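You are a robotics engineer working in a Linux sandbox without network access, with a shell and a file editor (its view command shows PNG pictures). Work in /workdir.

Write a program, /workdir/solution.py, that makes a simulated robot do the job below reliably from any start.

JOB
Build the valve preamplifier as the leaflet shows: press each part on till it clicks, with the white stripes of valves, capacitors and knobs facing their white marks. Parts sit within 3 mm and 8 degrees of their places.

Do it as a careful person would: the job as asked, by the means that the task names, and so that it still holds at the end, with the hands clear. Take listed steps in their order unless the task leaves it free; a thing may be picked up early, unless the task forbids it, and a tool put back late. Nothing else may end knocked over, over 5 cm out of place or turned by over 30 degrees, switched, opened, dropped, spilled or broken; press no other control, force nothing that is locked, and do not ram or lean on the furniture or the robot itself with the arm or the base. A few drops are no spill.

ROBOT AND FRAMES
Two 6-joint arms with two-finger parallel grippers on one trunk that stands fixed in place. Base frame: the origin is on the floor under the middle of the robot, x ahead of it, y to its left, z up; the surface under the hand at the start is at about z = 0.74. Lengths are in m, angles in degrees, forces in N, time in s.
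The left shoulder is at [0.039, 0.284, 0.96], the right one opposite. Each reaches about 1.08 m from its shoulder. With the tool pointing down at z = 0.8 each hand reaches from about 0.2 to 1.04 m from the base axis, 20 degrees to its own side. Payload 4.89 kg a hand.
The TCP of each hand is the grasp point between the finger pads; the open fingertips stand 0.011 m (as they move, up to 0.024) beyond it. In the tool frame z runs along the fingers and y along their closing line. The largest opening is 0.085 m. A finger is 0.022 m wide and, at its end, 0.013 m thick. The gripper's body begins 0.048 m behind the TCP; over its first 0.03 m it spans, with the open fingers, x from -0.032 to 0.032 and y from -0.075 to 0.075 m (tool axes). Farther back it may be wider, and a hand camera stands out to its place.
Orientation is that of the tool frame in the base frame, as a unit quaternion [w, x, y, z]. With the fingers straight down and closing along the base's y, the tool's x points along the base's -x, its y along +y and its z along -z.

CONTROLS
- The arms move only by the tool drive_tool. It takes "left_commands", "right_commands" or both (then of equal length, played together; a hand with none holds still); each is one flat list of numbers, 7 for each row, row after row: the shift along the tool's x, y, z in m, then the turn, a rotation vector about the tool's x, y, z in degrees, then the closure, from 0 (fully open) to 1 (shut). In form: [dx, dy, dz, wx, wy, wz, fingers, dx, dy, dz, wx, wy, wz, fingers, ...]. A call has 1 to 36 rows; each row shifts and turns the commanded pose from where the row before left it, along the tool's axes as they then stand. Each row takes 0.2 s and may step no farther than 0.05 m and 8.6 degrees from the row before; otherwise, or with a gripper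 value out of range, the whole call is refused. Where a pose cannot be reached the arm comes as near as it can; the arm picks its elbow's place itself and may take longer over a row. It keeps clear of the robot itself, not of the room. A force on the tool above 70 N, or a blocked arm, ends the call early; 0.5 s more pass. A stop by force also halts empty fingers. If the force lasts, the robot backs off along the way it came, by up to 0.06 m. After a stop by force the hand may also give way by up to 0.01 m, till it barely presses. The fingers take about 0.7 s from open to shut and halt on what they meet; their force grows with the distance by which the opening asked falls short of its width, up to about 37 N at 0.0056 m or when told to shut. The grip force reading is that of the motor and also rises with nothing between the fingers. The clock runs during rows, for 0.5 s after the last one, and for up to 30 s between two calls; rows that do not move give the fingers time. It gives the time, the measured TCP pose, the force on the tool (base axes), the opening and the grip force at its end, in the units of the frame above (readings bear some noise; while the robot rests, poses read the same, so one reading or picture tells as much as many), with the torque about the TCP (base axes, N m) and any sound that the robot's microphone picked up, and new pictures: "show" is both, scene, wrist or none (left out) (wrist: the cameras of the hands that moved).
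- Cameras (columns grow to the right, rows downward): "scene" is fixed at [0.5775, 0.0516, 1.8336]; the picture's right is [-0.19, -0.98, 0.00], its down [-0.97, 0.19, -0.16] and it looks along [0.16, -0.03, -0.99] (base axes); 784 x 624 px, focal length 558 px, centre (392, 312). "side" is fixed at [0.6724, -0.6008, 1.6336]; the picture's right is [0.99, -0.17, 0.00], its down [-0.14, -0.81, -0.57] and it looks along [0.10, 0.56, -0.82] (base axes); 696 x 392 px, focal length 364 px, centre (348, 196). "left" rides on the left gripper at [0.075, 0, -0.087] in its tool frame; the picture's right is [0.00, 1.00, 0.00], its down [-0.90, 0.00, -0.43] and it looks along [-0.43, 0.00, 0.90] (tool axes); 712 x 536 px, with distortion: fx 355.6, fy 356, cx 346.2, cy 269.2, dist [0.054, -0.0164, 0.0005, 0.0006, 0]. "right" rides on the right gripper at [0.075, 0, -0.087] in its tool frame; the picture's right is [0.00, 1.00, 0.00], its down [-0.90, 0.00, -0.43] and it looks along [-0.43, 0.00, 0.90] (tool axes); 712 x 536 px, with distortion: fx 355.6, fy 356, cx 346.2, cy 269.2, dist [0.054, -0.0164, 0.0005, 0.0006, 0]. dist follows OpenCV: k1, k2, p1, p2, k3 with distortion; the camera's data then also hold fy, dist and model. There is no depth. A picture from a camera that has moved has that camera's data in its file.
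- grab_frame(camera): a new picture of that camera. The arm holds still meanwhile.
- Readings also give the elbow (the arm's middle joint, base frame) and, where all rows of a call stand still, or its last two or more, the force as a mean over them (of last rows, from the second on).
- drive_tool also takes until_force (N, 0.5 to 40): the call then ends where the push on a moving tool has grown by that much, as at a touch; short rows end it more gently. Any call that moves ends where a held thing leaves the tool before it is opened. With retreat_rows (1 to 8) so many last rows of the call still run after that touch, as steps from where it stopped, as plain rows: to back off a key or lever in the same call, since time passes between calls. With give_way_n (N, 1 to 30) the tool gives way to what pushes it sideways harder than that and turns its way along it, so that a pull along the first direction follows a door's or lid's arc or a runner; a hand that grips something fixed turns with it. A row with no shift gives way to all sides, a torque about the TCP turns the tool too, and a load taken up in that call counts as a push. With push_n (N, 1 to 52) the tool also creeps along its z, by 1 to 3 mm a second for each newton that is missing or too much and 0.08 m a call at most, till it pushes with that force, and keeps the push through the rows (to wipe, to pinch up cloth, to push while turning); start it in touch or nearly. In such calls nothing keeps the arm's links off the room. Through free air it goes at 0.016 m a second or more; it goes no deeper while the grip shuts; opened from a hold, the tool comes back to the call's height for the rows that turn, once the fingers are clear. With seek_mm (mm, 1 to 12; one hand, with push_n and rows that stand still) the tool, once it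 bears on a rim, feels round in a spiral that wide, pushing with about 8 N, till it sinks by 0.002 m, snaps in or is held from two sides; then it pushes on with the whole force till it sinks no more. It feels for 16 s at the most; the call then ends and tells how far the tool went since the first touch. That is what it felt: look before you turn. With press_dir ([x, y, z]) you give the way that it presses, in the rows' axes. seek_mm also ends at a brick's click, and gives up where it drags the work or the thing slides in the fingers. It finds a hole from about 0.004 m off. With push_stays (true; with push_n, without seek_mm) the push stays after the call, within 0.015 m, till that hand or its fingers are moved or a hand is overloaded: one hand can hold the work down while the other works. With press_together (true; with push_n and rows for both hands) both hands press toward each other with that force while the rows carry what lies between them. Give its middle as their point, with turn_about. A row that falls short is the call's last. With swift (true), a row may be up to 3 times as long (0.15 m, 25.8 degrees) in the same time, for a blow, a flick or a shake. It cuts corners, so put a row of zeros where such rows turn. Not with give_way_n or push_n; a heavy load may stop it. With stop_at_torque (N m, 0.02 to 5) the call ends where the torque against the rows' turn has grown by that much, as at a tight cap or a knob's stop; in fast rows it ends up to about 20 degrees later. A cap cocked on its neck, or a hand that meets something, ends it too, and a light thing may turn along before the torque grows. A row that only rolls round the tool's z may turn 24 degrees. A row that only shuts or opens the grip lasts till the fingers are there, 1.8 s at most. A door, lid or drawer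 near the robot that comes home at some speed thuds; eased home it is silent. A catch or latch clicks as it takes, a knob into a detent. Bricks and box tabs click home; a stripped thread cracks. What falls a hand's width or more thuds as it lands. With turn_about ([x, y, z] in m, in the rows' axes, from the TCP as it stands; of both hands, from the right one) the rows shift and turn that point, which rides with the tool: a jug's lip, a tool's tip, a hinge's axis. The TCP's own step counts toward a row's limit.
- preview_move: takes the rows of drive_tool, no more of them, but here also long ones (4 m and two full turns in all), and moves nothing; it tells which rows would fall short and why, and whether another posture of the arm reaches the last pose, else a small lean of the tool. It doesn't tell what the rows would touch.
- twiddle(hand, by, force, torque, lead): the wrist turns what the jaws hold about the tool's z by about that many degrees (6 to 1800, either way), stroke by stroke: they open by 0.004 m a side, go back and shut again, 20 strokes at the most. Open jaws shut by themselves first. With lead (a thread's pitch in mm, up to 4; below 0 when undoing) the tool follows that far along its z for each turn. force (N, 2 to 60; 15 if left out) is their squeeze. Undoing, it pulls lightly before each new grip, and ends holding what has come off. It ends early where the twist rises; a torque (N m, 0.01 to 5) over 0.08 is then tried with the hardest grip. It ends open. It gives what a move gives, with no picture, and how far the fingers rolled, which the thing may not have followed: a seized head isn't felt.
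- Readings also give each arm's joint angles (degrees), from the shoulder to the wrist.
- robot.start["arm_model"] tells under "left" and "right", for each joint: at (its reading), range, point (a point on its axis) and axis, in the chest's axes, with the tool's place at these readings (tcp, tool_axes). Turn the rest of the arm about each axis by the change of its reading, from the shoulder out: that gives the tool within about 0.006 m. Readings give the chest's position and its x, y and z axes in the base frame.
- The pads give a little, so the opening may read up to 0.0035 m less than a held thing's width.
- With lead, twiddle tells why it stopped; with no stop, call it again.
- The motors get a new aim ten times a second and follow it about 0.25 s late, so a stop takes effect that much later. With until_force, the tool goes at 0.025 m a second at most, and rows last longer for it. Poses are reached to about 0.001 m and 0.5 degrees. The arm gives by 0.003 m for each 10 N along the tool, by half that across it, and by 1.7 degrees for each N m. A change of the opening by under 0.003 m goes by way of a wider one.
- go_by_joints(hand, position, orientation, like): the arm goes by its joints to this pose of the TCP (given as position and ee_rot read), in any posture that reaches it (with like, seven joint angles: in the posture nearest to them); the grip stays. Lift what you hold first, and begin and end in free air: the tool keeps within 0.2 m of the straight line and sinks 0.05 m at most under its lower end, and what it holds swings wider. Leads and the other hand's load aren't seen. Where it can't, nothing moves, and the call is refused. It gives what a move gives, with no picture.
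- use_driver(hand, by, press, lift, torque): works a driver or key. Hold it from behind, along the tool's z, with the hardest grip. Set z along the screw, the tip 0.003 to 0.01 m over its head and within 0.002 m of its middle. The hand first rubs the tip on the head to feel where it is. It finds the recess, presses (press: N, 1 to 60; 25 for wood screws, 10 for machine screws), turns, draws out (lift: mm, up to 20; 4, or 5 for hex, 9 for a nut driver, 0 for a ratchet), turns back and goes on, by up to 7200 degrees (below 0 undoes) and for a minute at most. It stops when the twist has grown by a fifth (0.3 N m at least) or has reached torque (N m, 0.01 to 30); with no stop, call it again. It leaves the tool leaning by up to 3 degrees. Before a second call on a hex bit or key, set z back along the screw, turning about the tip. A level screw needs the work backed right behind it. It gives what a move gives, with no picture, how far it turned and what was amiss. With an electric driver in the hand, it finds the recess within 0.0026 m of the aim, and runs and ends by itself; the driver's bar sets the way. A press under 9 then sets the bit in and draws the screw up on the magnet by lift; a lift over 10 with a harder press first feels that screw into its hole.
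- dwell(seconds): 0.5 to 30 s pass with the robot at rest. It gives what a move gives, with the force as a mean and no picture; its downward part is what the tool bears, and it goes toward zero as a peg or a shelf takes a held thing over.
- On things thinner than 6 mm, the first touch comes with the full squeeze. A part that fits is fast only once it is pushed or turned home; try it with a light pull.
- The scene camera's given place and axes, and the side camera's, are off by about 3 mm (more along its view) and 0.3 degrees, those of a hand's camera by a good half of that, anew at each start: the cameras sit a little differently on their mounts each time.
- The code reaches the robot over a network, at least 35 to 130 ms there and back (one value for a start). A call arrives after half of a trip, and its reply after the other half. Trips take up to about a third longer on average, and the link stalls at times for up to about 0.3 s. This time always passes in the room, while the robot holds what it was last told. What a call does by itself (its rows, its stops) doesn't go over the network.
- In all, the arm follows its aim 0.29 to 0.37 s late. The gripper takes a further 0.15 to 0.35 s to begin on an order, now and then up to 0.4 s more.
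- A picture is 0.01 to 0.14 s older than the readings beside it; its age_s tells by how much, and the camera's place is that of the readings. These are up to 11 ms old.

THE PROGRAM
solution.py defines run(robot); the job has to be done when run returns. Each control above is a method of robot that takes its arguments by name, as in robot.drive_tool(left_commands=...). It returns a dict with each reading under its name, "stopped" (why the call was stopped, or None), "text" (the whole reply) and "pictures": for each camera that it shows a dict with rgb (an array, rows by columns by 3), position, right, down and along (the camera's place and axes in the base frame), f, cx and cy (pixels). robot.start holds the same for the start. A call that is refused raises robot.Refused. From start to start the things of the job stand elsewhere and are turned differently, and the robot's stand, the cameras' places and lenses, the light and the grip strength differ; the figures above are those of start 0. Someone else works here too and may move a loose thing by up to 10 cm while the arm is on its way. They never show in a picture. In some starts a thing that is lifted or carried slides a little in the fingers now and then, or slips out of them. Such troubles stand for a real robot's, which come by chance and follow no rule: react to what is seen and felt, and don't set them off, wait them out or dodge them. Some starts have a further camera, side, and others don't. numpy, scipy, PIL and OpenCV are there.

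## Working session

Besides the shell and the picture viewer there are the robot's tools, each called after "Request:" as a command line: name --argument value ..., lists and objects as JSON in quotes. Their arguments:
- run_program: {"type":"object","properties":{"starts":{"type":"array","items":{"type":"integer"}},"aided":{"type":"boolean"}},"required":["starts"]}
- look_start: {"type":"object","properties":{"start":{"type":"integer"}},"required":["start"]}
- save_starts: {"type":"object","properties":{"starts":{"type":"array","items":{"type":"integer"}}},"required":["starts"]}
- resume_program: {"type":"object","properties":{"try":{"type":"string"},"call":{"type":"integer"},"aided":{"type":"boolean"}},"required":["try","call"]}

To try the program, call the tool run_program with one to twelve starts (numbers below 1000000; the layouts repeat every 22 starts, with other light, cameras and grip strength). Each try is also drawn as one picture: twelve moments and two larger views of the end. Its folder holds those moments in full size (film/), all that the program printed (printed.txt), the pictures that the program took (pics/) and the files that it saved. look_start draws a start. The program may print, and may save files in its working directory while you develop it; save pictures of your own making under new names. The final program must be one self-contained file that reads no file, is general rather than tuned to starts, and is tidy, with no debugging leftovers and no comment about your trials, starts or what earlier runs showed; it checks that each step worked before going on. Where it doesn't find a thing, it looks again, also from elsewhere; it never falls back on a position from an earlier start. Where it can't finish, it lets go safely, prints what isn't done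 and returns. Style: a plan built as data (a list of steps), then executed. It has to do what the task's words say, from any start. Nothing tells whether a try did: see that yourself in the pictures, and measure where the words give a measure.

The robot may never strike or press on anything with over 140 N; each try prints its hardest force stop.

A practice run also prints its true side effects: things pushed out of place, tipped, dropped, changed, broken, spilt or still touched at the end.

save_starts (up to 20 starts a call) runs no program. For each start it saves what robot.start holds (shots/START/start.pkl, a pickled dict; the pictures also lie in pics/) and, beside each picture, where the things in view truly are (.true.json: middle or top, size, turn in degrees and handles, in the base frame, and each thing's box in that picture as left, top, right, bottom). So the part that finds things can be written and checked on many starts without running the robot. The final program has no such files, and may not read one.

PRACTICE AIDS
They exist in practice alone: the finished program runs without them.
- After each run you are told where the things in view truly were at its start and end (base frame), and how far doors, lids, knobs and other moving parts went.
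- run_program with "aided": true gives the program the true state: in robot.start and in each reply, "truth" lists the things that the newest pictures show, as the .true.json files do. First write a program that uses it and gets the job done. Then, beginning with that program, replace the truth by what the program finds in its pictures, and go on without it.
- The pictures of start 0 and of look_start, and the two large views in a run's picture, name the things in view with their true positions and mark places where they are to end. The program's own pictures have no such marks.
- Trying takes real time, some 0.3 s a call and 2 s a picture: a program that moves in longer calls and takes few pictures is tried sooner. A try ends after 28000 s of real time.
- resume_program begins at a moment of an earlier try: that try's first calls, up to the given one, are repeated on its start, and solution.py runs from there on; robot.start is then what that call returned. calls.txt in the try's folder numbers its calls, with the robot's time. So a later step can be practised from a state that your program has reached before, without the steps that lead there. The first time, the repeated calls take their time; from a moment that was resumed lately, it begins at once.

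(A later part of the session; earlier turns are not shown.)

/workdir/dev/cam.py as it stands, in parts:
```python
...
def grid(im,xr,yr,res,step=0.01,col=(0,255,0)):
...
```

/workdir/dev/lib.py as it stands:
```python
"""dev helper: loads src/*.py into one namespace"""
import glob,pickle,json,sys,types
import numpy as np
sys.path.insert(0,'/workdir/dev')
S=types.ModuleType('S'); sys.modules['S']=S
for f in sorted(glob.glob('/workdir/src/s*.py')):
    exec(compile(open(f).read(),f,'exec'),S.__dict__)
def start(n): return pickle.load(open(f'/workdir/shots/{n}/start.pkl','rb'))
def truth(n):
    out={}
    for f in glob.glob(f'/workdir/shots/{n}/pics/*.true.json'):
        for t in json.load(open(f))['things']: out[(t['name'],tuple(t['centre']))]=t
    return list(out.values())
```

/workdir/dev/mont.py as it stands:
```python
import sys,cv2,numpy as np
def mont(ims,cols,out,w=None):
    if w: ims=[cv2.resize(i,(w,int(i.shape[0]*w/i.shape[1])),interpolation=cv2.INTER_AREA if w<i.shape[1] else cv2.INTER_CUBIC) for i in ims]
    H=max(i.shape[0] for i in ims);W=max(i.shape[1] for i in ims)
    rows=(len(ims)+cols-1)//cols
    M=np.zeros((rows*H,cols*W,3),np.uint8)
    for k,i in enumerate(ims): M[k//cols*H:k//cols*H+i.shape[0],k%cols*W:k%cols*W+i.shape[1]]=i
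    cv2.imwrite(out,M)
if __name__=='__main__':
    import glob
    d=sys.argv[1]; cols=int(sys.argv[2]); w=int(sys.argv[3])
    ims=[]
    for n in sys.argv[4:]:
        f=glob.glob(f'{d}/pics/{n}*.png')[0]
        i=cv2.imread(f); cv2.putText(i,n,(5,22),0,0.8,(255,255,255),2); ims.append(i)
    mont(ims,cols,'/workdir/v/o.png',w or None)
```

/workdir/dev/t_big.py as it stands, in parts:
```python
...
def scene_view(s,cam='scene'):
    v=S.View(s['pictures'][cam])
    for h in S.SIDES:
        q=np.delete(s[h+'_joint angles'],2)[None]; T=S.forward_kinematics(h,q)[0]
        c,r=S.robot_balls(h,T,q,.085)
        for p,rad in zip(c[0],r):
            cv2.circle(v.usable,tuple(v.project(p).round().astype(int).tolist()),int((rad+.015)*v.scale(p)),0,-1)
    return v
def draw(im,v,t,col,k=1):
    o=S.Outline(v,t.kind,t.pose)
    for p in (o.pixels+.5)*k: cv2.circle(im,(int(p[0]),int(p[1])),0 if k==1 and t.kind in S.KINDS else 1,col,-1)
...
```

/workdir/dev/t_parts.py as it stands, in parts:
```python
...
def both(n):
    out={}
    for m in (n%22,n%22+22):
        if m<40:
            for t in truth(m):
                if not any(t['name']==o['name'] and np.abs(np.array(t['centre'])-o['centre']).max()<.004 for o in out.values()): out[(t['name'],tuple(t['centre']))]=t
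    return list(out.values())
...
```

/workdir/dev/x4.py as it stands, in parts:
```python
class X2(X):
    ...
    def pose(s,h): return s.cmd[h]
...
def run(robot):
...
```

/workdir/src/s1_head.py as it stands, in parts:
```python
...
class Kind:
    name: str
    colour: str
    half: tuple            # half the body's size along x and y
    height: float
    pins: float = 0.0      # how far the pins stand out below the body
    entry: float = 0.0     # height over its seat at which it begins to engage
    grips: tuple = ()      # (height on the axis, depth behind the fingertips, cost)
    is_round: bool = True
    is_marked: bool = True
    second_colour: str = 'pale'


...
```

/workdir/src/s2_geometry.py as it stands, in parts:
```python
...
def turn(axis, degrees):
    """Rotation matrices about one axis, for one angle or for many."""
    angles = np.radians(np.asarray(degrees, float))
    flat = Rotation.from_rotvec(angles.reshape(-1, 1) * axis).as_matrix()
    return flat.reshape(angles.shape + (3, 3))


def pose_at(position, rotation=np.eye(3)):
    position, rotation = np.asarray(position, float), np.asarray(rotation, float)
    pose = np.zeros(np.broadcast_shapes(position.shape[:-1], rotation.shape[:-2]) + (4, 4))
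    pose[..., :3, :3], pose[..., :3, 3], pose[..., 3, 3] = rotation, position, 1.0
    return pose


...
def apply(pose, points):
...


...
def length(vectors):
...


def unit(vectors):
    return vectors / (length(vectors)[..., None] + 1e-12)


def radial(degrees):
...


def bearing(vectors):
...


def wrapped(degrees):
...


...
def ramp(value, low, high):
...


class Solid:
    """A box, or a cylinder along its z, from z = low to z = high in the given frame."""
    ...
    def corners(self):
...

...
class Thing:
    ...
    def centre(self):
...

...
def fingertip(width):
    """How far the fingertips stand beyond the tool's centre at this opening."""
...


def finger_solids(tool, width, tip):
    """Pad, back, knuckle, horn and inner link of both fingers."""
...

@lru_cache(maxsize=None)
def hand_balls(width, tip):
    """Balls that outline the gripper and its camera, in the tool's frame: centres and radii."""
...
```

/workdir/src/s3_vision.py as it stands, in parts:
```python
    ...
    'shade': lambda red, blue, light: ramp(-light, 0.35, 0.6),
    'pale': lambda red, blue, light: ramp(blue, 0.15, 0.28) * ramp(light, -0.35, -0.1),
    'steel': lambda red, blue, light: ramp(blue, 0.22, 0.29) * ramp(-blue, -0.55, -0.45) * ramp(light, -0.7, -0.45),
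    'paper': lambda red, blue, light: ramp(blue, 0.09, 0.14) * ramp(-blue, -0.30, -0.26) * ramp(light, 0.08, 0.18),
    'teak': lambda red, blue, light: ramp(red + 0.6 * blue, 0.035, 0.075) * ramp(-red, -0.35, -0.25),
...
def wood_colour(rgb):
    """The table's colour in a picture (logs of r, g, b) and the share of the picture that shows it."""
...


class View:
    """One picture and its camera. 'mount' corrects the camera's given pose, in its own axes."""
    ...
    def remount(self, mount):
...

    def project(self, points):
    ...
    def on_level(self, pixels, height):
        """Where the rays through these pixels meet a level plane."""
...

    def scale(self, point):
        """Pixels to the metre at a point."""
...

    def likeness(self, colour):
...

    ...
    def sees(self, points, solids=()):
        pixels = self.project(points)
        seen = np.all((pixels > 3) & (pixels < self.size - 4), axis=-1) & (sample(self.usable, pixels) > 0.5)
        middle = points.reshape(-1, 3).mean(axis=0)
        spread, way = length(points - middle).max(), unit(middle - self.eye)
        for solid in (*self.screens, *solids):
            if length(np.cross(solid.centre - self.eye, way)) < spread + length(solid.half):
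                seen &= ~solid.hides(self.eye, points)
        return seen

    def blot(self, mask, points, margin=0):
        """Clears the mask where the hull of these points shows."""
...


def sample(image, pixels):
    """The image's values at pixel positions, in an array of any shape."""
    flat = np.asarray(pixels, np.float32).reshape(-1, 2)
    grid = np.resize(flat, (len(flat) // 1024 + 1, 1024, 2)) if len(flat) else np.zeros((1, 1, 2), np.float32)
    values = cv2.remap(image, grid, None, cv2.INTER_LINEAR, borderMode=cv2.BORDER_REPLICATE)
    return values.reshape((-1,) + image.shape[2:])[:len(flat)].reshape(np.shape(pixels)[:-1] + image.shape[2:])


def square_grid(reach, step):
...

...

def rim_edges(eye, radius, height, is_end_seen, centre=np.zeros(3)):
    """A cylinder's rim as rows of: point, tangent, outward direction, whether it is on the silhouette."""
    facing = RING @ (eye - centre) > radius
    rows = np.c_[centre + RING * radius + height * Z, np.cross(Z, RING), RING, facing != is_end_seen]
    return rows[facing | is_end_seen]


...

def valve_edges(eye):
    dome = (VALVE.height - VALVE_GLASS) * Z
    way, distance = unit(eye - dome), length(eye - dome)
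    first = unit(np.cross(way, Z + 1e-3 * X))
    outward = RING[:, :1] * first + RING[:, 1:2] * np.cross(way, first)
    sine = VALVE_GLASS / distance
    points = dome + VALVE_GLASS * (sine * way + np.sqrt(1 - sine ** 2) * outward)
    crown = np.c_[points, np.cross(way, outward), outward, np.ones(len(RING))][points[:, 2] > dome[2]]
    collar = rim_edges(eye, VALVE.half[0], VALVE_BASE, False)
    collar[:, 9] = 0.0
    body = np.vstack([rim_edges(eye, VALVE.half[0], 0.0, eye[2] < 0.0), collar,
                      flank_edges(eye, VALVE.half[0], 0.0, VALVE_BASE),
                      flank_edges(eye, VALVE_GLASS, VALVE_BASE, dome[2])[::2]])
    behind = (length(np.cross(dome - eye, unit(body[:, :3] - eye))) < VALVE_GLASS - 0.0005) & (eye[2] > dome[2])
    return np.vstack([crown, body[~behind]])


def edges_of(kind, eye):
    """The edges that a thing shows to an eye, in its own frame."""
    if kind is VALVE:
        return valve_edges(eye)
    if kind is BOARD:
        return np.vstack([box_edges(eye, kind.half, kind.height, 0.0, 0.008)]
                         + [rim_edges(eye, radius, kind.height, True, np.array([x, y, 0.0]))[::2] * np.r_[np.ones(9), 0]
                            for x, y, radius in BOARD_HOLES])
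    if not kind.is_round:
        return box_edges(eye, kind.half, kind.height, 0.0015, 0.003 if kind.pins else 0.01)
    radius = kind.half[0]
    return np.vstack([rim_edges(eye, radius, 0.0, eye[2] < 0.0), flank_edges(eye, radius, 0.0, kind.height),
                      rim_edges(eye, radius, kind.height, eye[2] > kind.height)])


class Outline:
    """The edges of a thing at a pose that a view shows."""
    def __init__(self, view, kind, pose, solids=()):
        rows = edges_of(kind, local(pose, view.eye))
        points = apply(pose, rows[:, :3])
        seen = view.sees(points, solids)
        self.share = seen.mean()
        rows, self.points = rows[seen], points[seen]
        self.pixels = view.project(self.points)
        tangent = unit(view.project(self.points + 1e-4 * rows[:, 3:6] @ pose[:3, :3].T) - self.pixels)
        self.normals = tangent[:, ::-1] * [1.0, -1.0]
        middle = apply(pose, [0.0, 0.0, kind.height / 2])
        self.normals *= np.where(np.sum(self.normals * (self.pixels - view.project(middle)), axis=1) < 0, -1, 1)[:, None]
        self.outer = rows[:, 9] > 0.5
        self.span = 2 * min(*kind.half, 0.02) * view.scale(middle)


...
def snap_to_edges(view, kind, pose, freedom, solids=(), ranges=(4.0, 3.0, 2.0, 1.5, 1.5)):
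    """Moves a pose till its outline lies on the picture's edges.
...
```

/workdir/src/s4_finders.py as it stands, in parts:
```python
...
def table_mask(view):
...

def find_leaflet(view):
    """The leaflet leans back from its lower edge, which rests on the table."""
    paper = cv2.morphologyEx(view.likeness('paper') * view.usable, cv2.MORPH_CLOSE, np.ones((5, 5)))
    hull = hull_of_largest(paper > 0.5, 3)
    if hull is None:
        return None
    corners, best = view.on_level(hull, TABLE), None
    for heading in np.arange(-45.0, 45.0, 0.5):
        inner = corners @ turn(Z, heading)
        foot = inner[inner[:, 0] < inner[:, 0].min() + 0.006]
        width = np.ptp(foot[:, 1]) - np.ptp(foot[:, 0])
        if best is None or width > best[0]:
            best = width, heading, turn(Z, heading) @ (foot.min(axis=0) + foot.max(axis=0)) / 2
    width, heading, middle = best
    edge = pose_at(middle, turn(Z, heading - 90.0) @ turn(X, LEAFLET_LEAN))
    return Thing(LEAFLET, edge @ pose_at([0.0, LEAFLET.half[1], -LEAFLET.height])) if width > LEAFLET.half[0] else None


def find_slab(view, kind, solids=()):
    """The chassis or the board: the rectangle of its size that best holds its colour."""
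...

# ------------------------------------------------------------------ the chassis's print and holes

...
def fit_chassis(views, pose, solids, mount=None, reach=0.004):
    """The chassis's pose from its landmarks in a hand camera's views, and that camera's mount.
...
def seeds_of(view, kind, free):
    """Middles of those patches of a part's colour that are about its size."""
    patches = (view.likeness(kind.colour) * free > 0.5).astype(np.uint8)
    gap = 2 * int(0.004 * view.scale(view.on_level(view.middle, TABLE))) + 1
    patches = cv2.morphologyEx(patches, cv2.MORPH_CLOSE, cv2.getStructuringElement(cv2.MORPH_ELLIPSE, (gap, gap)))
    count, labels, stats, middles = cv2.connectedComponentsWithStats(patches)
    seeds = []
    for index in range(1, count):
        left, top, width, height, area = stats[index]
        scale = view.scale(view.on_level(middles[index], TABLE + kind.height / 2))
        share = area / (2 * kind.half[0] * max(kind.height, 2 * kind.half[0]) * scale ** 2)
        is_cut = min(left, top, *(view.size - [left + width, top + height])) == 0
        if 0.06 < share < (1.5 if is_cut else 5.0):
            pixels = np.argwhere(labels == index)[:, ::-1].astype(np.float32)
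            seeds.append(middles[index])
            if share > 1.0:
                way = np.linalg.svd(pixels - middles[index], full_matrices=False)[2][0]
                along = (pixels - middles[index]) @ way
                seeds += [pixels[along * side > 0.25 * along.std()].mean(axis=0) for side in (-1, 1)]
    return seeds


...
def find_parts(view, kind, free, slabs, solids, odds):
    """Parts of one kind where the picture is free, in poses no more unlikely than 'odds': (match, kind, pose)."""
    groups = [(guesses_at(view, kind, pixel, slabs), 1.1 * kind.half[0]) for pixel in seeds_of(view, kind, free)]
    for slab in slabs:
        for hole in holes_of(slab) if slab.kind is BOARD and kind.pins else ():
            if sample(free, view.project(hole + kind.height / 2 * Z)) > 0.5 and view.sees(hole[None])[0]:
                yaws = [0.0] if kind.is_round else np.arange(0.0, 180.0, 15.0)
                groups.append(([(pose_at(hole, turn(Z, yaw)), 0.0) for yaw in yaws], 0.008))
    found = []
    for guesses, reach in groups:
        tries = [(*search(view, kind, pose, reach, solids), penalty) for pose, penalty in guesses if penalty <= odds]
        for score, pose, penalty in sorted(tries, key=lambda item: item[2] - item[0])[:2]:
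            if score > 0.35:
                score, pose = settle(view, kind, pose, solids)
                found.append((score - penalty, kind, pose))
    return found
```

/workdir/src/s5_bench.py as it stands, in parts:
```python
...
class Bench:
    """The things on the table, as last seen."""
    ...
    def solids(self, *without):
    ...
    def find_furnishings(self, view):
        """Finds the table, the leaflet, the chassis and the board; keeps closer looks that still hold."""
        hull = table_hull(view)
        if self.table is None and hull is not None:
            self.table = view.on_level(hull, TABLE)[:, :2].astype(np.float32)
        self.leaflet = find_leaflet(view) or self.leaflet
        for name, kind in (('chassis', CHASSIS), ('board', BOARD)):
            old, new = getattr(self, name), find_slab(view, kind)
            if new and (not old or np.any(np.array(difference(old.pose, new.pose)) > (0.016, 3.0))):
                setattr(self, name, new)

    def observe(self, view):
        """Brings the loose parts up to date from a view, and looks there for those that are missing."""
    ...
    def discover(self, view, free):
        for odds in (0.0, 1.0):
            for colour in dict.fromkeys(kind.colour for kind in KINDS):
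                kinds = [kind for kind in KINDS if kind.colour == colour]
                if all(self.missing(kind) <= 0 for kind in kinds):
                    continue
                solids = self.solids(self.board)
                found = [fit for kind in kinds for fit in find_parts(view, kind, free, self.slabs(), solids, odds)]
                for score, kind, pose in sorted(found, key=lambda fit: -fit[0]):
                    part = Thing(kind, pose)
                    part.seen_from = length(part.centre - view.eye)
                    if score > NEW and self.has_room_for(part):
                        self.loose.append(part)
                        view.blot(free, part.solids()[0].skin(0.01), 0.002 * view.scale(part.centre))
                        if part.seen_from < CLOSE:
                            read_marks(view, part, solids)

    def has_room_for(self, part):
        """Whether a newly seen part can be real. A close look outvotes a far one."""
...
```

```bash
cd /workdir/dev && python3 - <<'E'
from t_parts import *
ims=[]
for n,p,c in ((1,(.672,-.145,.75),'dark'),(1,(1.16,-.14,.75),'dark'),(4,(.802,-.336,.75),'dark'),(16,(.69,-.17,.76),'dark'),(17,(.96,.31,.76),'blue'),(29,(.72,.14,.76),'dark'),(33,(.69,-.23,.79),'dark'),(33,(.772,.091,.785),'dark'),(36,(.7,-.22,.79),'dark'),(36,(.64,.17,.76),'dark')):
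    s=start(n); v=scene_view(s); u=v.project(np.array(p)).round().astype(int)
    a=cv2.imread(f'/tmp/det{n}.png')[max(2*u[1]-60,0):2*u[1]+60,2*u[0]-60:2*u[0]+60]
    l=(v.likeness(c)*255*(.5+.5*v.usable)).astype(np.uint8)[max(u[1]-30,0):u[1]+30,u[0]-30:u[0]+30]
    ims+=[cv2.resize(a,(200,200)),cv2.resize(np.dstack([l]*3),(200,200))]
mont(ims,8,'/workdir/v/o.png')
import cProfile,pstats
s=start(4); v=scene_view(s); b=S.Bench(); b.find_furnishings(v)
cProfile.run('b.observe(v)','/tmp/p'); pstats.Stats('/tmp/p').sort_stats('tottime').print_stats(7)
E
```

```text
Mon Dec 21 09:02:07 2026    /tmp/p

         9245011 function calls in 26.358 seconds

   Ordered by: internal time
   List reduced from 251 to 7 due to restriction <7>

   ncalls  tottime  percall  cumtime  percall filename:lineno(function)
     6562    1.705    0.000    1.705    0.000 {remap}
   180918    1.506    0.000    1.506    0.000 {method 'reduce' of 'numpy.ufunc' objects}
      968    1.328    0.001    6.284    0.006 /workdir/src/s3_vision.py:214(match)
    69536    1.008    0.000    1.008    0.000 {method 'reshape' of 'numpy.ndarray' objects}
```

View /workdir/v/o.png

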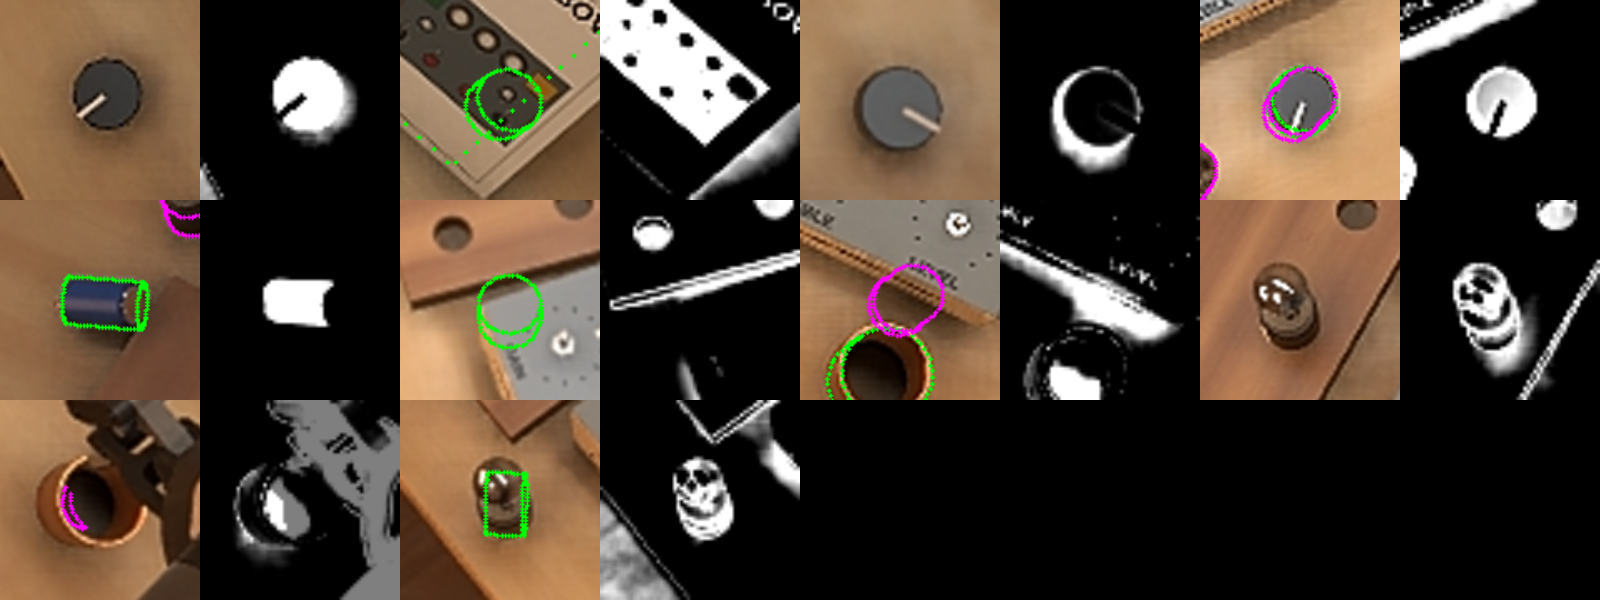

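```bash
cd /workdir && cat > dev/ed.py <<'E'
def sub(p,a,b,n=1):
    p='/workdir/src/'+[f for f in __import__('os').listdir('/workdir/src') if f.startswith(p)][0]
    s=open(p).read(); assert a in s,(p,a); assert n==0 or s.count(a)==n,(p,a,s.count(a)); open(p,'w').write(s.replace(a,b))
def block(p,start,end,new):
    p='/workdir/src/'+[f for f in __import__('os').listdir('/workdir/src') if f.startswith(p)][0]
    s=open(p).read(); i=s.index(start); j=s.index(end,i+1) if end else len(s); open(p,'w').write(s[:i]+new+s[j:])
E
cd dev && python3 - <<'E'
from ed import *
sub('s2',"def unit(vectors):","""def cross(a, b):
    return a[..., [1, 2, 0]] * b[..., [2, 0, 1]] - a[..., [2, 0, 1]] * b[..., [1, 2, 0]]


def unit(vectors):""")
for f in ('s2','s3'): sub(f,'np.cross(','cross(',0)
block('s3','def rim_edges(','def valve_edges(','''def edge_rows(points, tangents, is_outer):
    """Rows of: a point on an edge, the edge's direction, whether the edge is on the silhouette."""
    rows = np.empty((len(points), 7))
    rows[:, :3], rows[:, 3:6], rows[:, 6] = points, tangents, is_outer
    return rows


def rim_edges(eye, radius, height, is_end_seen, centre=np.zeros(3)):
    facing = RING @ (eye - centre) > radius
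    return edge_rows(centre + RING * radius + height * Z, cross(Z, RING), facing != is_end_seen)[facing | is_end_seen]


def flank_edges(eye, radius, low, high):
    spread = np.degrees(np.arccos(min(radius / length(eye[:2] + 1e-9), 1.0)))
    heights = np.arange(low + 0.002, high - 0.001 if spread > 20.0 else low, 0.002)
    sides = radial(bearing(eye) + np.array([-spread, spread]))
    return edge_rows((radius * sides[:, None] + heights[:, None] * Z).reshape(-1, 3), Z, True)


def box_edges(eye, half, height, rounding, spacing):
    half, middle, rows = np.array([*half, height / 2]), height / 2 * Z, []
    for along, first, second in ((0, 1, 2), (1, 2, 0), (2, 0, 1)):
        tangent = np.eye(3)[along]
        offsets = np.linspace(-1, 1, int(2 * half[along] / spacing) + 1)[:, None] * (half[along] - 0.003) * tangent
        for signs in itertools.product((-1, 1), repeat=2):
            normals = np.eye(3)[[first, second]] * np.array(signs)[:, None]
            seen, diagonal = normals @ (eye - middle) > half[[first, second]], normals.sum(axis=0)
            if seen.any():
                corner = middle + diagonal * (half - rounding)
                outward = unit(diagonal if seen.all() else cross(tangent, eye - corner))
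                rows.append(edge_rows(corner + np.sign(outward @ diagonal) * outward * rounding + offsets,
                                      tangent, not seen.all()))
    return np.vstack(rows)


''')
sub('s3',"crown = np.c_[points, cross(way, outward), outward, np.ones(len(RING))][points[:, 2] > dome[2]]","crown = edge_rows(points, cross(way, outward), True)[points[:, 2] > dome[2]]")
sub('s3',"collar[:, 9] = 0.0","collar[:, 6] = False")
sub('s3',"""        return np.vstack([box_edges(eye, kind.half, kind.height, 0.0, 0.008)]
                         + [rim_edges(eye, radius, kind.height, True, np.array([x, y, 0.0]))[::2] * np.r_[np.ones(9), 0]
                            for x, y, radius in BOARD_HOLES])""","""        holes = [edge_rows([x, y, kind.height] + radius * RING[::2], cross(Z, RING[::2]), False) for x, y, radius in BOARD_HOLES]
        return np.vstack([box_edges(eye, kind.half, kind.height, 0.0, 0.008), *holes])""")
sub('s3',"rows[:, 9] > 0.5","rows[:, 6] > 0.5")
sub('s3',"""    'pale': lambda red, blue, light: ramp(blue, 0.15, 0.28) * ramp(light, -0.35, -0.1),
""","""    'grey': lambda red, blue, light: ramp(blue, 0.15, 0.28) * ramp(-blue, -0.60, -0.48),
""")
sub('s1',"second_colour: str = 'pale'","second_colour: str = 'grey'")
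sub('s3',"ramp(light, 0.08, 0.18)","ramp(light, 0.0, 0.1)")
sub('s3',"""    grid = np.resize(flat, (len(flat) // 1024 + 1, 1024, 2)) if len(flat) else np.zeros((1, 1, 2), np.float32)
    values = cv2.remap(image, grid, None,""","""    grid = np.zeros((len(flat) // 128 + 1, 128, 2), np.float32)
    grid.reshape(-1, 2)[:len(flat)] = flat
    values = cv2.remap(image, grid, None,""")
sub('s4',"""                found.append((score - penalty, kind, pose))""","""                hidden = 1.0 - Outline(view, kind, pose, solids).share
                found.append((score - penalty - 0.5 * max(hidden - 0.15, 0.0), kind, pose))""")
sub('s4',"""    patches = (view.likeness(kind.colour) * free > 0.5).astype(np.uint8)
""","""    likeness = np.maximum(view.likeness(kind.colour), (kind is BLACK_KNOB) * view.likeness(kind.second_colour))
    patches = (likeness * free > 0.5).astype(np.uint8)
""")
sub('s5',"if score > NEW and self.has_room_for(part):","if score > NEW and sample(free, view.project(part.centre)) > 0.5 and self.has_room_for(part):")
E
python3 - <<'E'
from t_big import *
r={}
for n in range(40):
    v=scene_view(start(n)); L=S.find_leaflet(v); r[n]=L and np.r_[L.pose[:2,3]*100,S.bearing(L.pose[:3,0])].round().astype(int).tolist()
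for n in range(22): print(r[n],r.get(n+22),end=' ;  ')
E
time (python3 t_parts.py $(seq 0 19) > /tmp/a.txt & python3 t_parts.py $(seq 20 39) > /tmp/b.txt; wait; cat /tmp/a.txt /tmp/b.txt)
```

```text
[115, -6, -77] [115, -8, -77] ;  [115, 5, -76] [114, 4, -76] ;  [111, -12, -74] [112, -10, -82] ;  [109, -7, -84] [108, -7, -82] ;  [115, -9, -84] [115, -9, -84] ;  [113, 5, -98] [114, 4, -98] ;  [114, 3, -90] [115, 3, -90] ;  [113, -4, -92] [113, -4, -92] ;  [114, -11, -92] [114, -12, -92] ;  [113, -3, -90] [112, -2, -90] ;  [113, 17, -86] [114, 16, -86] ;  [116, -15, -78] [116, -14, -78] ;  [115, -13, -98] [114, -13, -98] ;  [116, -9, -93] [115, -9, -93] ;  [113, 6, -86] [113, 6, -86] ;  [114, 10, -92] [114, 10, -92] ;  [114, -8, -94] [115, -8, -94] ;  [121, 2, -76] [121, 1, -76] ;  [119, -16, -88] None ;  [114, -1, -106] None ;  [113, 15, -90] None ;  [115, 2, -99] None ;  3 13 14 True MISS valve shield [1.041, -0.288, 0.774] 6
17 14 14 True BAD capacitor [0.96 0.31 0.75] ('capacitor', 67, 0.758) | MISS capacitor [0.962, 0.315, 0.758] 7
25 11 14 True MISS valve shield [1.041, -0.288, 0.774] 15
39 14 14 True BAD capacitor [0.97 0.31 0.75] ('capacitor', 67, 0.758) | MISS capacitor [0.962, 0.315, 0.758] 6
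real	3m41.433s
user	6m33.411s
sys	0m1.287s
```

```bash
cd /workdir/dev && python3 - <<'E'
from ed import *
block('s4','def find_leaflet(','# ------------------------------------------------------------------ the chassis','''def find_furnishing(view, kind):
    """The chassis, the board or the leaflet: the rectangle of its size that best holds its colour."""
    likeness = view.likeness(kind.colour) * table_mask(view)
    size = int(2 * kind.half[1] * view.scale(view.on_level(view.middle, TABLE)))
    peak = cv2.minMaxLoc(cv2.blur(likeness, (size, size), borderType=cv2.BORDER_CONSTANT))[3]
    lean = LEAFLET_LEAN if kind is LEAFLET else 0.0
    stance = pose_at(kind.half[1] * np.sin(np.radians(lean)) * Z, turn(X, lean))
    grid = square_grid(kind.half[0] + 0.016, 0.008).reshape(-1, 2)
    over = (np.abs(grid) - kind.half).max(axis=1)
    is_used = (over < 0.016) & ((over > -0.024) | (np.arange(len(grid)) % 3 == 0))
    face, is_inner = apply(stance, np.c_[grid, np.full(len(grid), kind.height)][is_used]), over[is_used] < 0.0
    score, place, yaw = 0.0, view.on_level(np.array(peak), TABLE + face[:, 2].mean()) - face[:, 2].mean() * Z, -90.0
    for step, spread, count in ((0.024, 36.0 if lean else 90.0, 19), (0.009, 9.0, 7), (0.003, 3.0, 7)):
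        places, tries = place + np.pad(square_grid(3.5 * step, step).reshape(-1, 2), ((0, 0), (0, 1))), []
        for angle in yaw + np.linspace(-spread, spread, count):
            points = face @ turn(Z, angle).T + places[:, None]
            seen, values = view.sees(points), sample(likeness, view.project(points))
            inner, border = ((values * seen)[:, part].sum(axis=1) / (seen[:, part].sum(axis=1) + 10)
                             for part in (is_inner, ~is_inner))
            best = np.argmax(inner - 0.5 * border)
            tries.append(((inner - 0.5 * border)[best], places[best], angle))
        score, place, yaw = max(tries, key=lambda item: item[0])
    if score < 0.3:
        return None
    fits = [snap_to_edges(view, kind, pose_at(place, turn(Z, yaw + flip)) @ stance, LEVEL_FREEDOM)
            for flip in ((0.0,) if lean else (0.0, 180.0))]
    if kind is CHASSIS:
        back_row = [[x, BACK_ROW + y, SOCKET_TOP] for x in np.arange(-0.135, 0.135, 0.004) for y in (-0.008, 0.008)]
        fits = [(-sample(likeness, view.project(apply(pose, back_row))).mean(), pose) for _, pose in fits]
    thing = Thing(kind, max(fits, key=lambda fit: fit[0])[1])
    thing.seen_from = length(thing.centre - view.eye)
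    return thing


''')
sub('s5',"""        self.leaflet = find_leaflet(view) or self.leaflet
        for name, kind in (('chassis', CHASSIS), ('board', BOARD)):
            old, new = getattr(self, name), find_slab(view, kind)
""","""        for kind in (CHASSIS, BOARD, LEAFLET):
            old, new = getattr(self, kind.name), find_furnishing(view, kind)
""")
sub('s5',"setattr(self, name, new)","setattr(self, kind.name, new)")
E
cat > t_f.py <<'E'
from t_parts import *
r={};w=[]
for n in range(40):
    v=scene_view(start(n)); t0=time.time(); L,C,B=[S.find_furnishing(v,k) for k in (S.LEAFLET,S.CHASSIS,S.BOARD)]; r[n]=L and np.r_[L.pose[:2,3]*100,S.bearing(L.pose[:3,0])].round().astype(int).tolist()
    T={t['name']:t for t in both(n)}
    for th,t,o in ((C,T.get('preamp chassis'),0),(B,T.get('valve board'),90)):
        if not th: print(n,'none',o)
        elif t:
            e=np.hypot(*(th.pose[:2,3]-t['centre'][:2])),abs(S.wrapped(S.bearing(th.pose[:3,0])-t['yaw']-o))
            if e[0]>.01 or e[1]>1.2: print(n,th.kind.name,e)
for n in range(22): print(r[n],r.get(n+22),end=' ;  ')
print(time.time()-t0)
E
python3 t_f.py
```

```text
22 chassis (np.float64(0.010192442882054838), np.float64(0.7779067661787735))
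22 board (np.float64(0.010535176257804738), np.float64(0.16099384905993475))
[123, -8, -74] [115, -8, -77] ;  [115, 4, -76] [114, 4, -76] ;  [112, -5, -81] [112, -6, -82] ;  [110, 1, -88] [116, -1, -86] ;  [114, -9, -84] [115, -9, -85] ;  [113, 5, -98] [114, 4, -98] ;  [115, 3, -89] [115, 2, -89] ;  [113, -4, -92] [113, -4, -92] ;  [114, -12, -92] [114, -11, -91] ;  [112, -3, -90] [112, -2, -90] ;  [113, 16, -85] [114, 16, -84] ;  [116, -15, -78] [115, -14, -78] ;  [115, -13, -98] [114, -13, -97] ;  [116, -9, -93] [115, -9, -94] ;  [112, 6, -86] [113, 6, -86] ;  [114, 9, -91] [114, 9, -90] ;  [114, -8, -93] [114, -8, -94] ;  [121, 2, -75] [121, 2, -76] ;  [118, -16, -89] None ;  [114, -1, -105] None ;  [113, 15, -91] None ;  [114, 2, -99] None ;  2.028444766998291
```

```bash
cd /workdir/dev && python3 - <<'E'
from t_big import *
ims=[]
for n in (0,3,25,2,1,14):
    s=start(n); v=scene_view(s); im=s['pictures']['scene']['rgb'][...,::-1].copy()
    L=S.find_furnishing(v,S.LEAFLET)
    im[...,0]=np.maximum(im[...,0]//2,v.likeness('paper')*255); im[S.table_mask(v)<.5,1:]//=2
    draw(im,v,L,(0,155,0)); ims.append(im)
mont(ims,3,'/workdir/v/o.png',480)
E
```

```text
(no output)
```

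View /workdir/v/o.png

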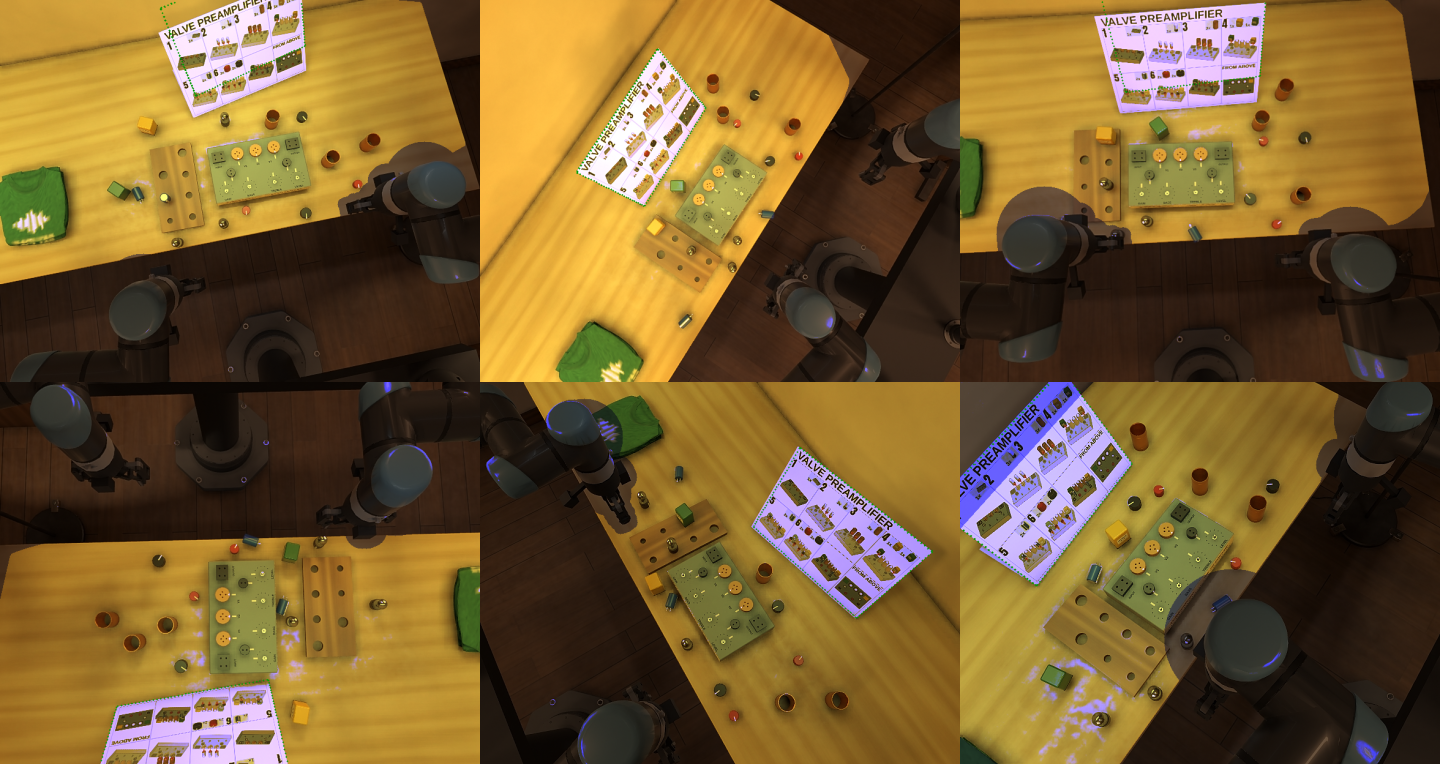

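```bash
cd /workdir/dev && python3 - <<'E'
from ed import *
sub('s4',"""    likeness = view.likeness(kind.colour) * table_mask(view)
    size = int(2 * kind.half[1] * view.scale(view.on_level(view.middle, TABLE)))
""","""    likeness = view.likeness(kind.colour) * (view.usable if kind is LEAFLET else table_mask(view))
    size = int(2 * kind.half[1] * view.scale(view.on_level(view.middle, TABLE)))
    if kind is LEAFLET:
        likeness = cv2.morphologyEx(likeness, cv2.MORPH_CLOSE, np.ones((5, 5)))
        for contour in cv2.findContours((likeness > 0.5).astype(np.uint8), cv2.RETR_EXTERNAL, cv2.CHAIN_APPROX_SIMPLE)[0]:
            cv2.fillPoly(likeness, [contour], 1.0)
""")
sub('s4',"""    if score < 0.3:
        return None
    fits = [snap_to_edges(view, kind, pose_at(place, turn(Z, yaw + flip)) @ stance, LEVEL_FREEDOM)
            for flip in ((0.0,) if lean else (0.0, 180.0))]
    if kind is CHASSIS:
        back_row = [[x, BACK_ROW + y, SOCKET_TOP] for x in np.arange(-0.135, 0.135, 0.004) for y in (-0.008, 0.008)]
""","""    if score < 0.3:
        return None
    fits = [snap_to_edges(view, kind, pose_at(place, turn(Z, yaw + flip)) @ stance, LEVEL_FREEDOM)
            for flip in ((0.0,) if lean else (0.0, 180.0))]
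    if kind is CHASSIS:
        back_row = [[x, BACK_ROW + y, SOCKET_TOP] for x in np.arange(-0.135, 0.135, 0.004) for y in (-0.008, 0.008)]
""")
E
python3 t_f.py
```

```text
22 chassis (np.float64(0.010192442882054838), np.float64(0.7779067661787735))
22 board (np.float64(0.010535176257804738), np.float64(0.16099384905993475))
[115, -6, -77] [115, -8, -77] ;  [115, 5, -75] [114, 4, -76] ;  [112, -5, -81] [112, -6, -82] ;  [110, 1, -88] [109, 0, -88] ;  [114, -9, -84] [115, -9, -84] ;  [113, 5, -98] [114, 4, -97] ;  [115, 3, -89] [115, 2, -89] ;  [113, -4, -92] [113, -4, -92] ;  [114, -12, -92] [114, -11, -91] ;  [112, -3, -90] [112, -2, -90] ;  [113, 16, -85] [113, 15, -85] ;  [116, -15, -78] [115, -14, -78] ;  [115, -13, -98] [114, -13, -99] ;  [116, -9, -93] [115, -9, -94] ;  [112, 6, -86] [113, 6, -86] ;  [114, 9, -91] [114, 9, -91] ;  [114, -8, -93] [114, -8, -94] ;  [121, 2, -75] [122, 2, -76] ;  [118, -16, -89] None ;  [114, -1, -105] None ;  [113, 15, -91] None ;  [114, 2, -99] None ;  1.7265770435333252
```

```bash
cd /workdir/dev && python3 - <<'E'
from ed import *
sub('s2',"@lru_cache(maxsize=None)\ndef hand_balls","""def gripper_solids(tool, width):
    \"\"\"What of the gripper stands in its own camera's sight.\"\"\"
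    horns = [Solid(tool @ pose_at([0.0, side * (0.052 + 0.15 * width), 0.0]), (0.016, 0.014), -0.09, -0.03) for side in (-1, 1)]
    return [*finger_solids(tool, width, fingertip(width) + 0.001), *horns, Solid(tool, (0.034, 0.040), -0.075, -0.066)]


@lru_cache(maxsize=None)
def hand_balls""")
E
cat > t_w.py <<'E'
from t_parts import *
from scipy.spatial.transform import Rotation as Rot
def tool_of(r,h): 
    q=r[h+'_ee_rot']; return S.pose_at(r[h+'_position'],Rot.from_quat([*q[1:],q[0]]).as_matrix())
def wview(p,r,m=np.zeros(6),wood=None):
    h=min(S.SIDES,key=lambda h:np.linalg.norm(np.array(r[h+'_position'])-p['position']))
    v=S.View(p,m,wood); v.screens=S.gripper_solids(tool_of(r,h),r[h+'_width']); return v,h
if __name__=='__main__':
    D,m0,ch=pickle.load(open('../runs/007_start8/d.pkl','rb'))
    s=start(8); sv=scene_view(s); b=S.Bench(); b.find_furnishings(sv); b.observe(sv)
    V=[wview(p,r)[0] for t,p,r,_ in D[:3]]
    t0=time.time(); pose,m=S.fit_chassis(V,b.chassis.pose,b.solids(),reach=.016); print(pose[:2,3],S.bearing(pose[:3,0]),m*1e3,m0*1e3,ch,time.time()-t0)
    b.chassis.pose=pose; b.chassis.seen_from=.2
    wood=V[0].wood
    ims=[]
    for tag,p,r,tr in D:
        v,h=wview(p,r,m)
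        if h=='left' and tag not in('pre_T','C_lying') or 'side' in tag or 'under' in tag: continue
        if h=='left': v.remount(np.zeros(6))
        c,_=S.fit_chassis([v],pose,b.solids(),m) if h=='right' else (None,0)
        out=[tag,(v.wood-wood).round(2),round(S.wood_colour(v.rgb)[1],2),None if c is None else ((c[:2,3]-pose[:2,3])*1e3).round(2)]
        if tag in('cal','pre_valve','pre_shield','pre_small knob','pre_large knob','pre_T','C_lying'):
            t0=time.time(); b.observe(v); out.append(round(time.time()-t0,1))
            im=cv2.resize(p['rgb'][...,::-1],None,fx=1,fy=1); mask=np.ones(im.shape[:2],np.uint8)
            for so in v.screens: v.blot(mask,so.corners())
            im[mask==0,0]=120
            for t in b.loose:
                if np.linalg.norm(t.centre-v.eye)<.38:
                    draw(im,v,t,(0,255,0))
                    if t.knows_face: cv2.circle(im,tuple(v.project(S.apply(t.pose,[t.kind.half[0],0,.015])).round().astype(int).tolist()),3,(255,0,255),-1)
            ims.append(im)
        print(*out)
    mont(ims,3,'/workdir/v/o.png',640)
    T=both(8)
    for th in b.loose:
        t=min(T,key=lambda t:np.hypot(*(np.array(t['centre'][:2])-th.centre[:2])))
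        print(th.kind.name,((th.centre-t['centre'])[:2]*1e3).round(1),round(th.seen_from,2),th.knows_top,th.knows_face,round(S.wrapped(S.bearing(th.pose[:3,0])-t['yaw']),1),len(th.blank_sides))
E
python3 t_w.py
```

```text
[ 0.78483688 -0.15576722] -87.60264588670381 [ 1.95750997  0.3569004  -2.40052819 -3.42743374  0.57117551 -3.61589134] [ 1.99675078  0.335611   -2.41520671 -3.5631542   0.39031173 -3.27054096] [  0.78304593  -0.15584749 -87.6265485 ] 0.8375115394592285
cal [0. 0. 0.] 0.4 [-0.  0.] 2.8
cal [-0.03  0.01  0.03] 0.34 [ 0.01 -0.01] 2.9
cal [-0.06 -0.01  0.  ] 0.32 [0. 0.] 0.4
pre_valve [-0.06 -0.06 -0.04] 0.35 [ 0.21 -0.09] 1.9
valve_done [-0.08 -0.04 -0.02] 0.36 [ 0.19 -0.21]
pre_shield [-0.17 -0.17 -0.16] 0.51 [-0.38 -0.04] 4.6
shield_above [0.06 0.09 0.13] 0.29 [-0.04 -0.23]
shield_in [-0.04  0.02  0.07] 0.3 [ 0.29 -0.03]
shield_done [0.04 0.08 0.1 ] 0.31 [-0.06 -0.1 ]
pre_small knob [-0.07 -0.05 -0.06] 0.31 [0.19 0.06] 1.2
small knob_above [-0.08 -0.07 -0.06] 0.49 [ 0.27 -0.04]
small knob_in [-0.08 -0.07 -0.08] 0.44 [ 0.02 -0.15]
small knob_done [-0.08 -0.07 -0.07] 0.47 [-0.02 -0.06]
pre_large knob [-0.18 -0.19 -0.18] 0.5 None 0.5
large knob_above [-0.03 -0.01 -0.01] 0.52 [ 0.3  -0.15]
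large knob_in [-0.13 -0.12 -0.14] 0.51 [-0.34 -0.26]
large knob_done [-0.08 -0.07 -0.06] 0.52 [-0.1   0.01]
pre_T [0.26 0.34 0.39] 0.72 None 2.6
T_own [0.19 0.26 0.3 ] 0.32 None
C_lying [0.16 0.21 0.25] 0.69 None 3.5
capacitor [ 6.7 -0.2] 0.18 False False 90.1 82
capacitor [-4.1  2.9] 0.17 True False 89.0 82
green transformer [1.4 2.6] 0.21 True False -85.6 0
yellow transformer [5.  0.3] 1.12 False False 91.8 0
red knob [ 1.3 -0.2] 0.22 True True 90.1 0
red knob [-0.5 -0. ] 0.25 True True 85.9 0
shield [ 4.7 -1.3] 1.17 False False 72.0 0
shield [0.8 0.3] 0.31 False False -54.0 0
black knob [1.  0.1] 0.29 True True 92.1 0
black knob [0.1 0.2] 0.22 True True 89.8 0
valve [0.2 0.3] 1.13 False False 111.0 0
valve [2.8 3.6] 0.14 True False -26.0 21
```

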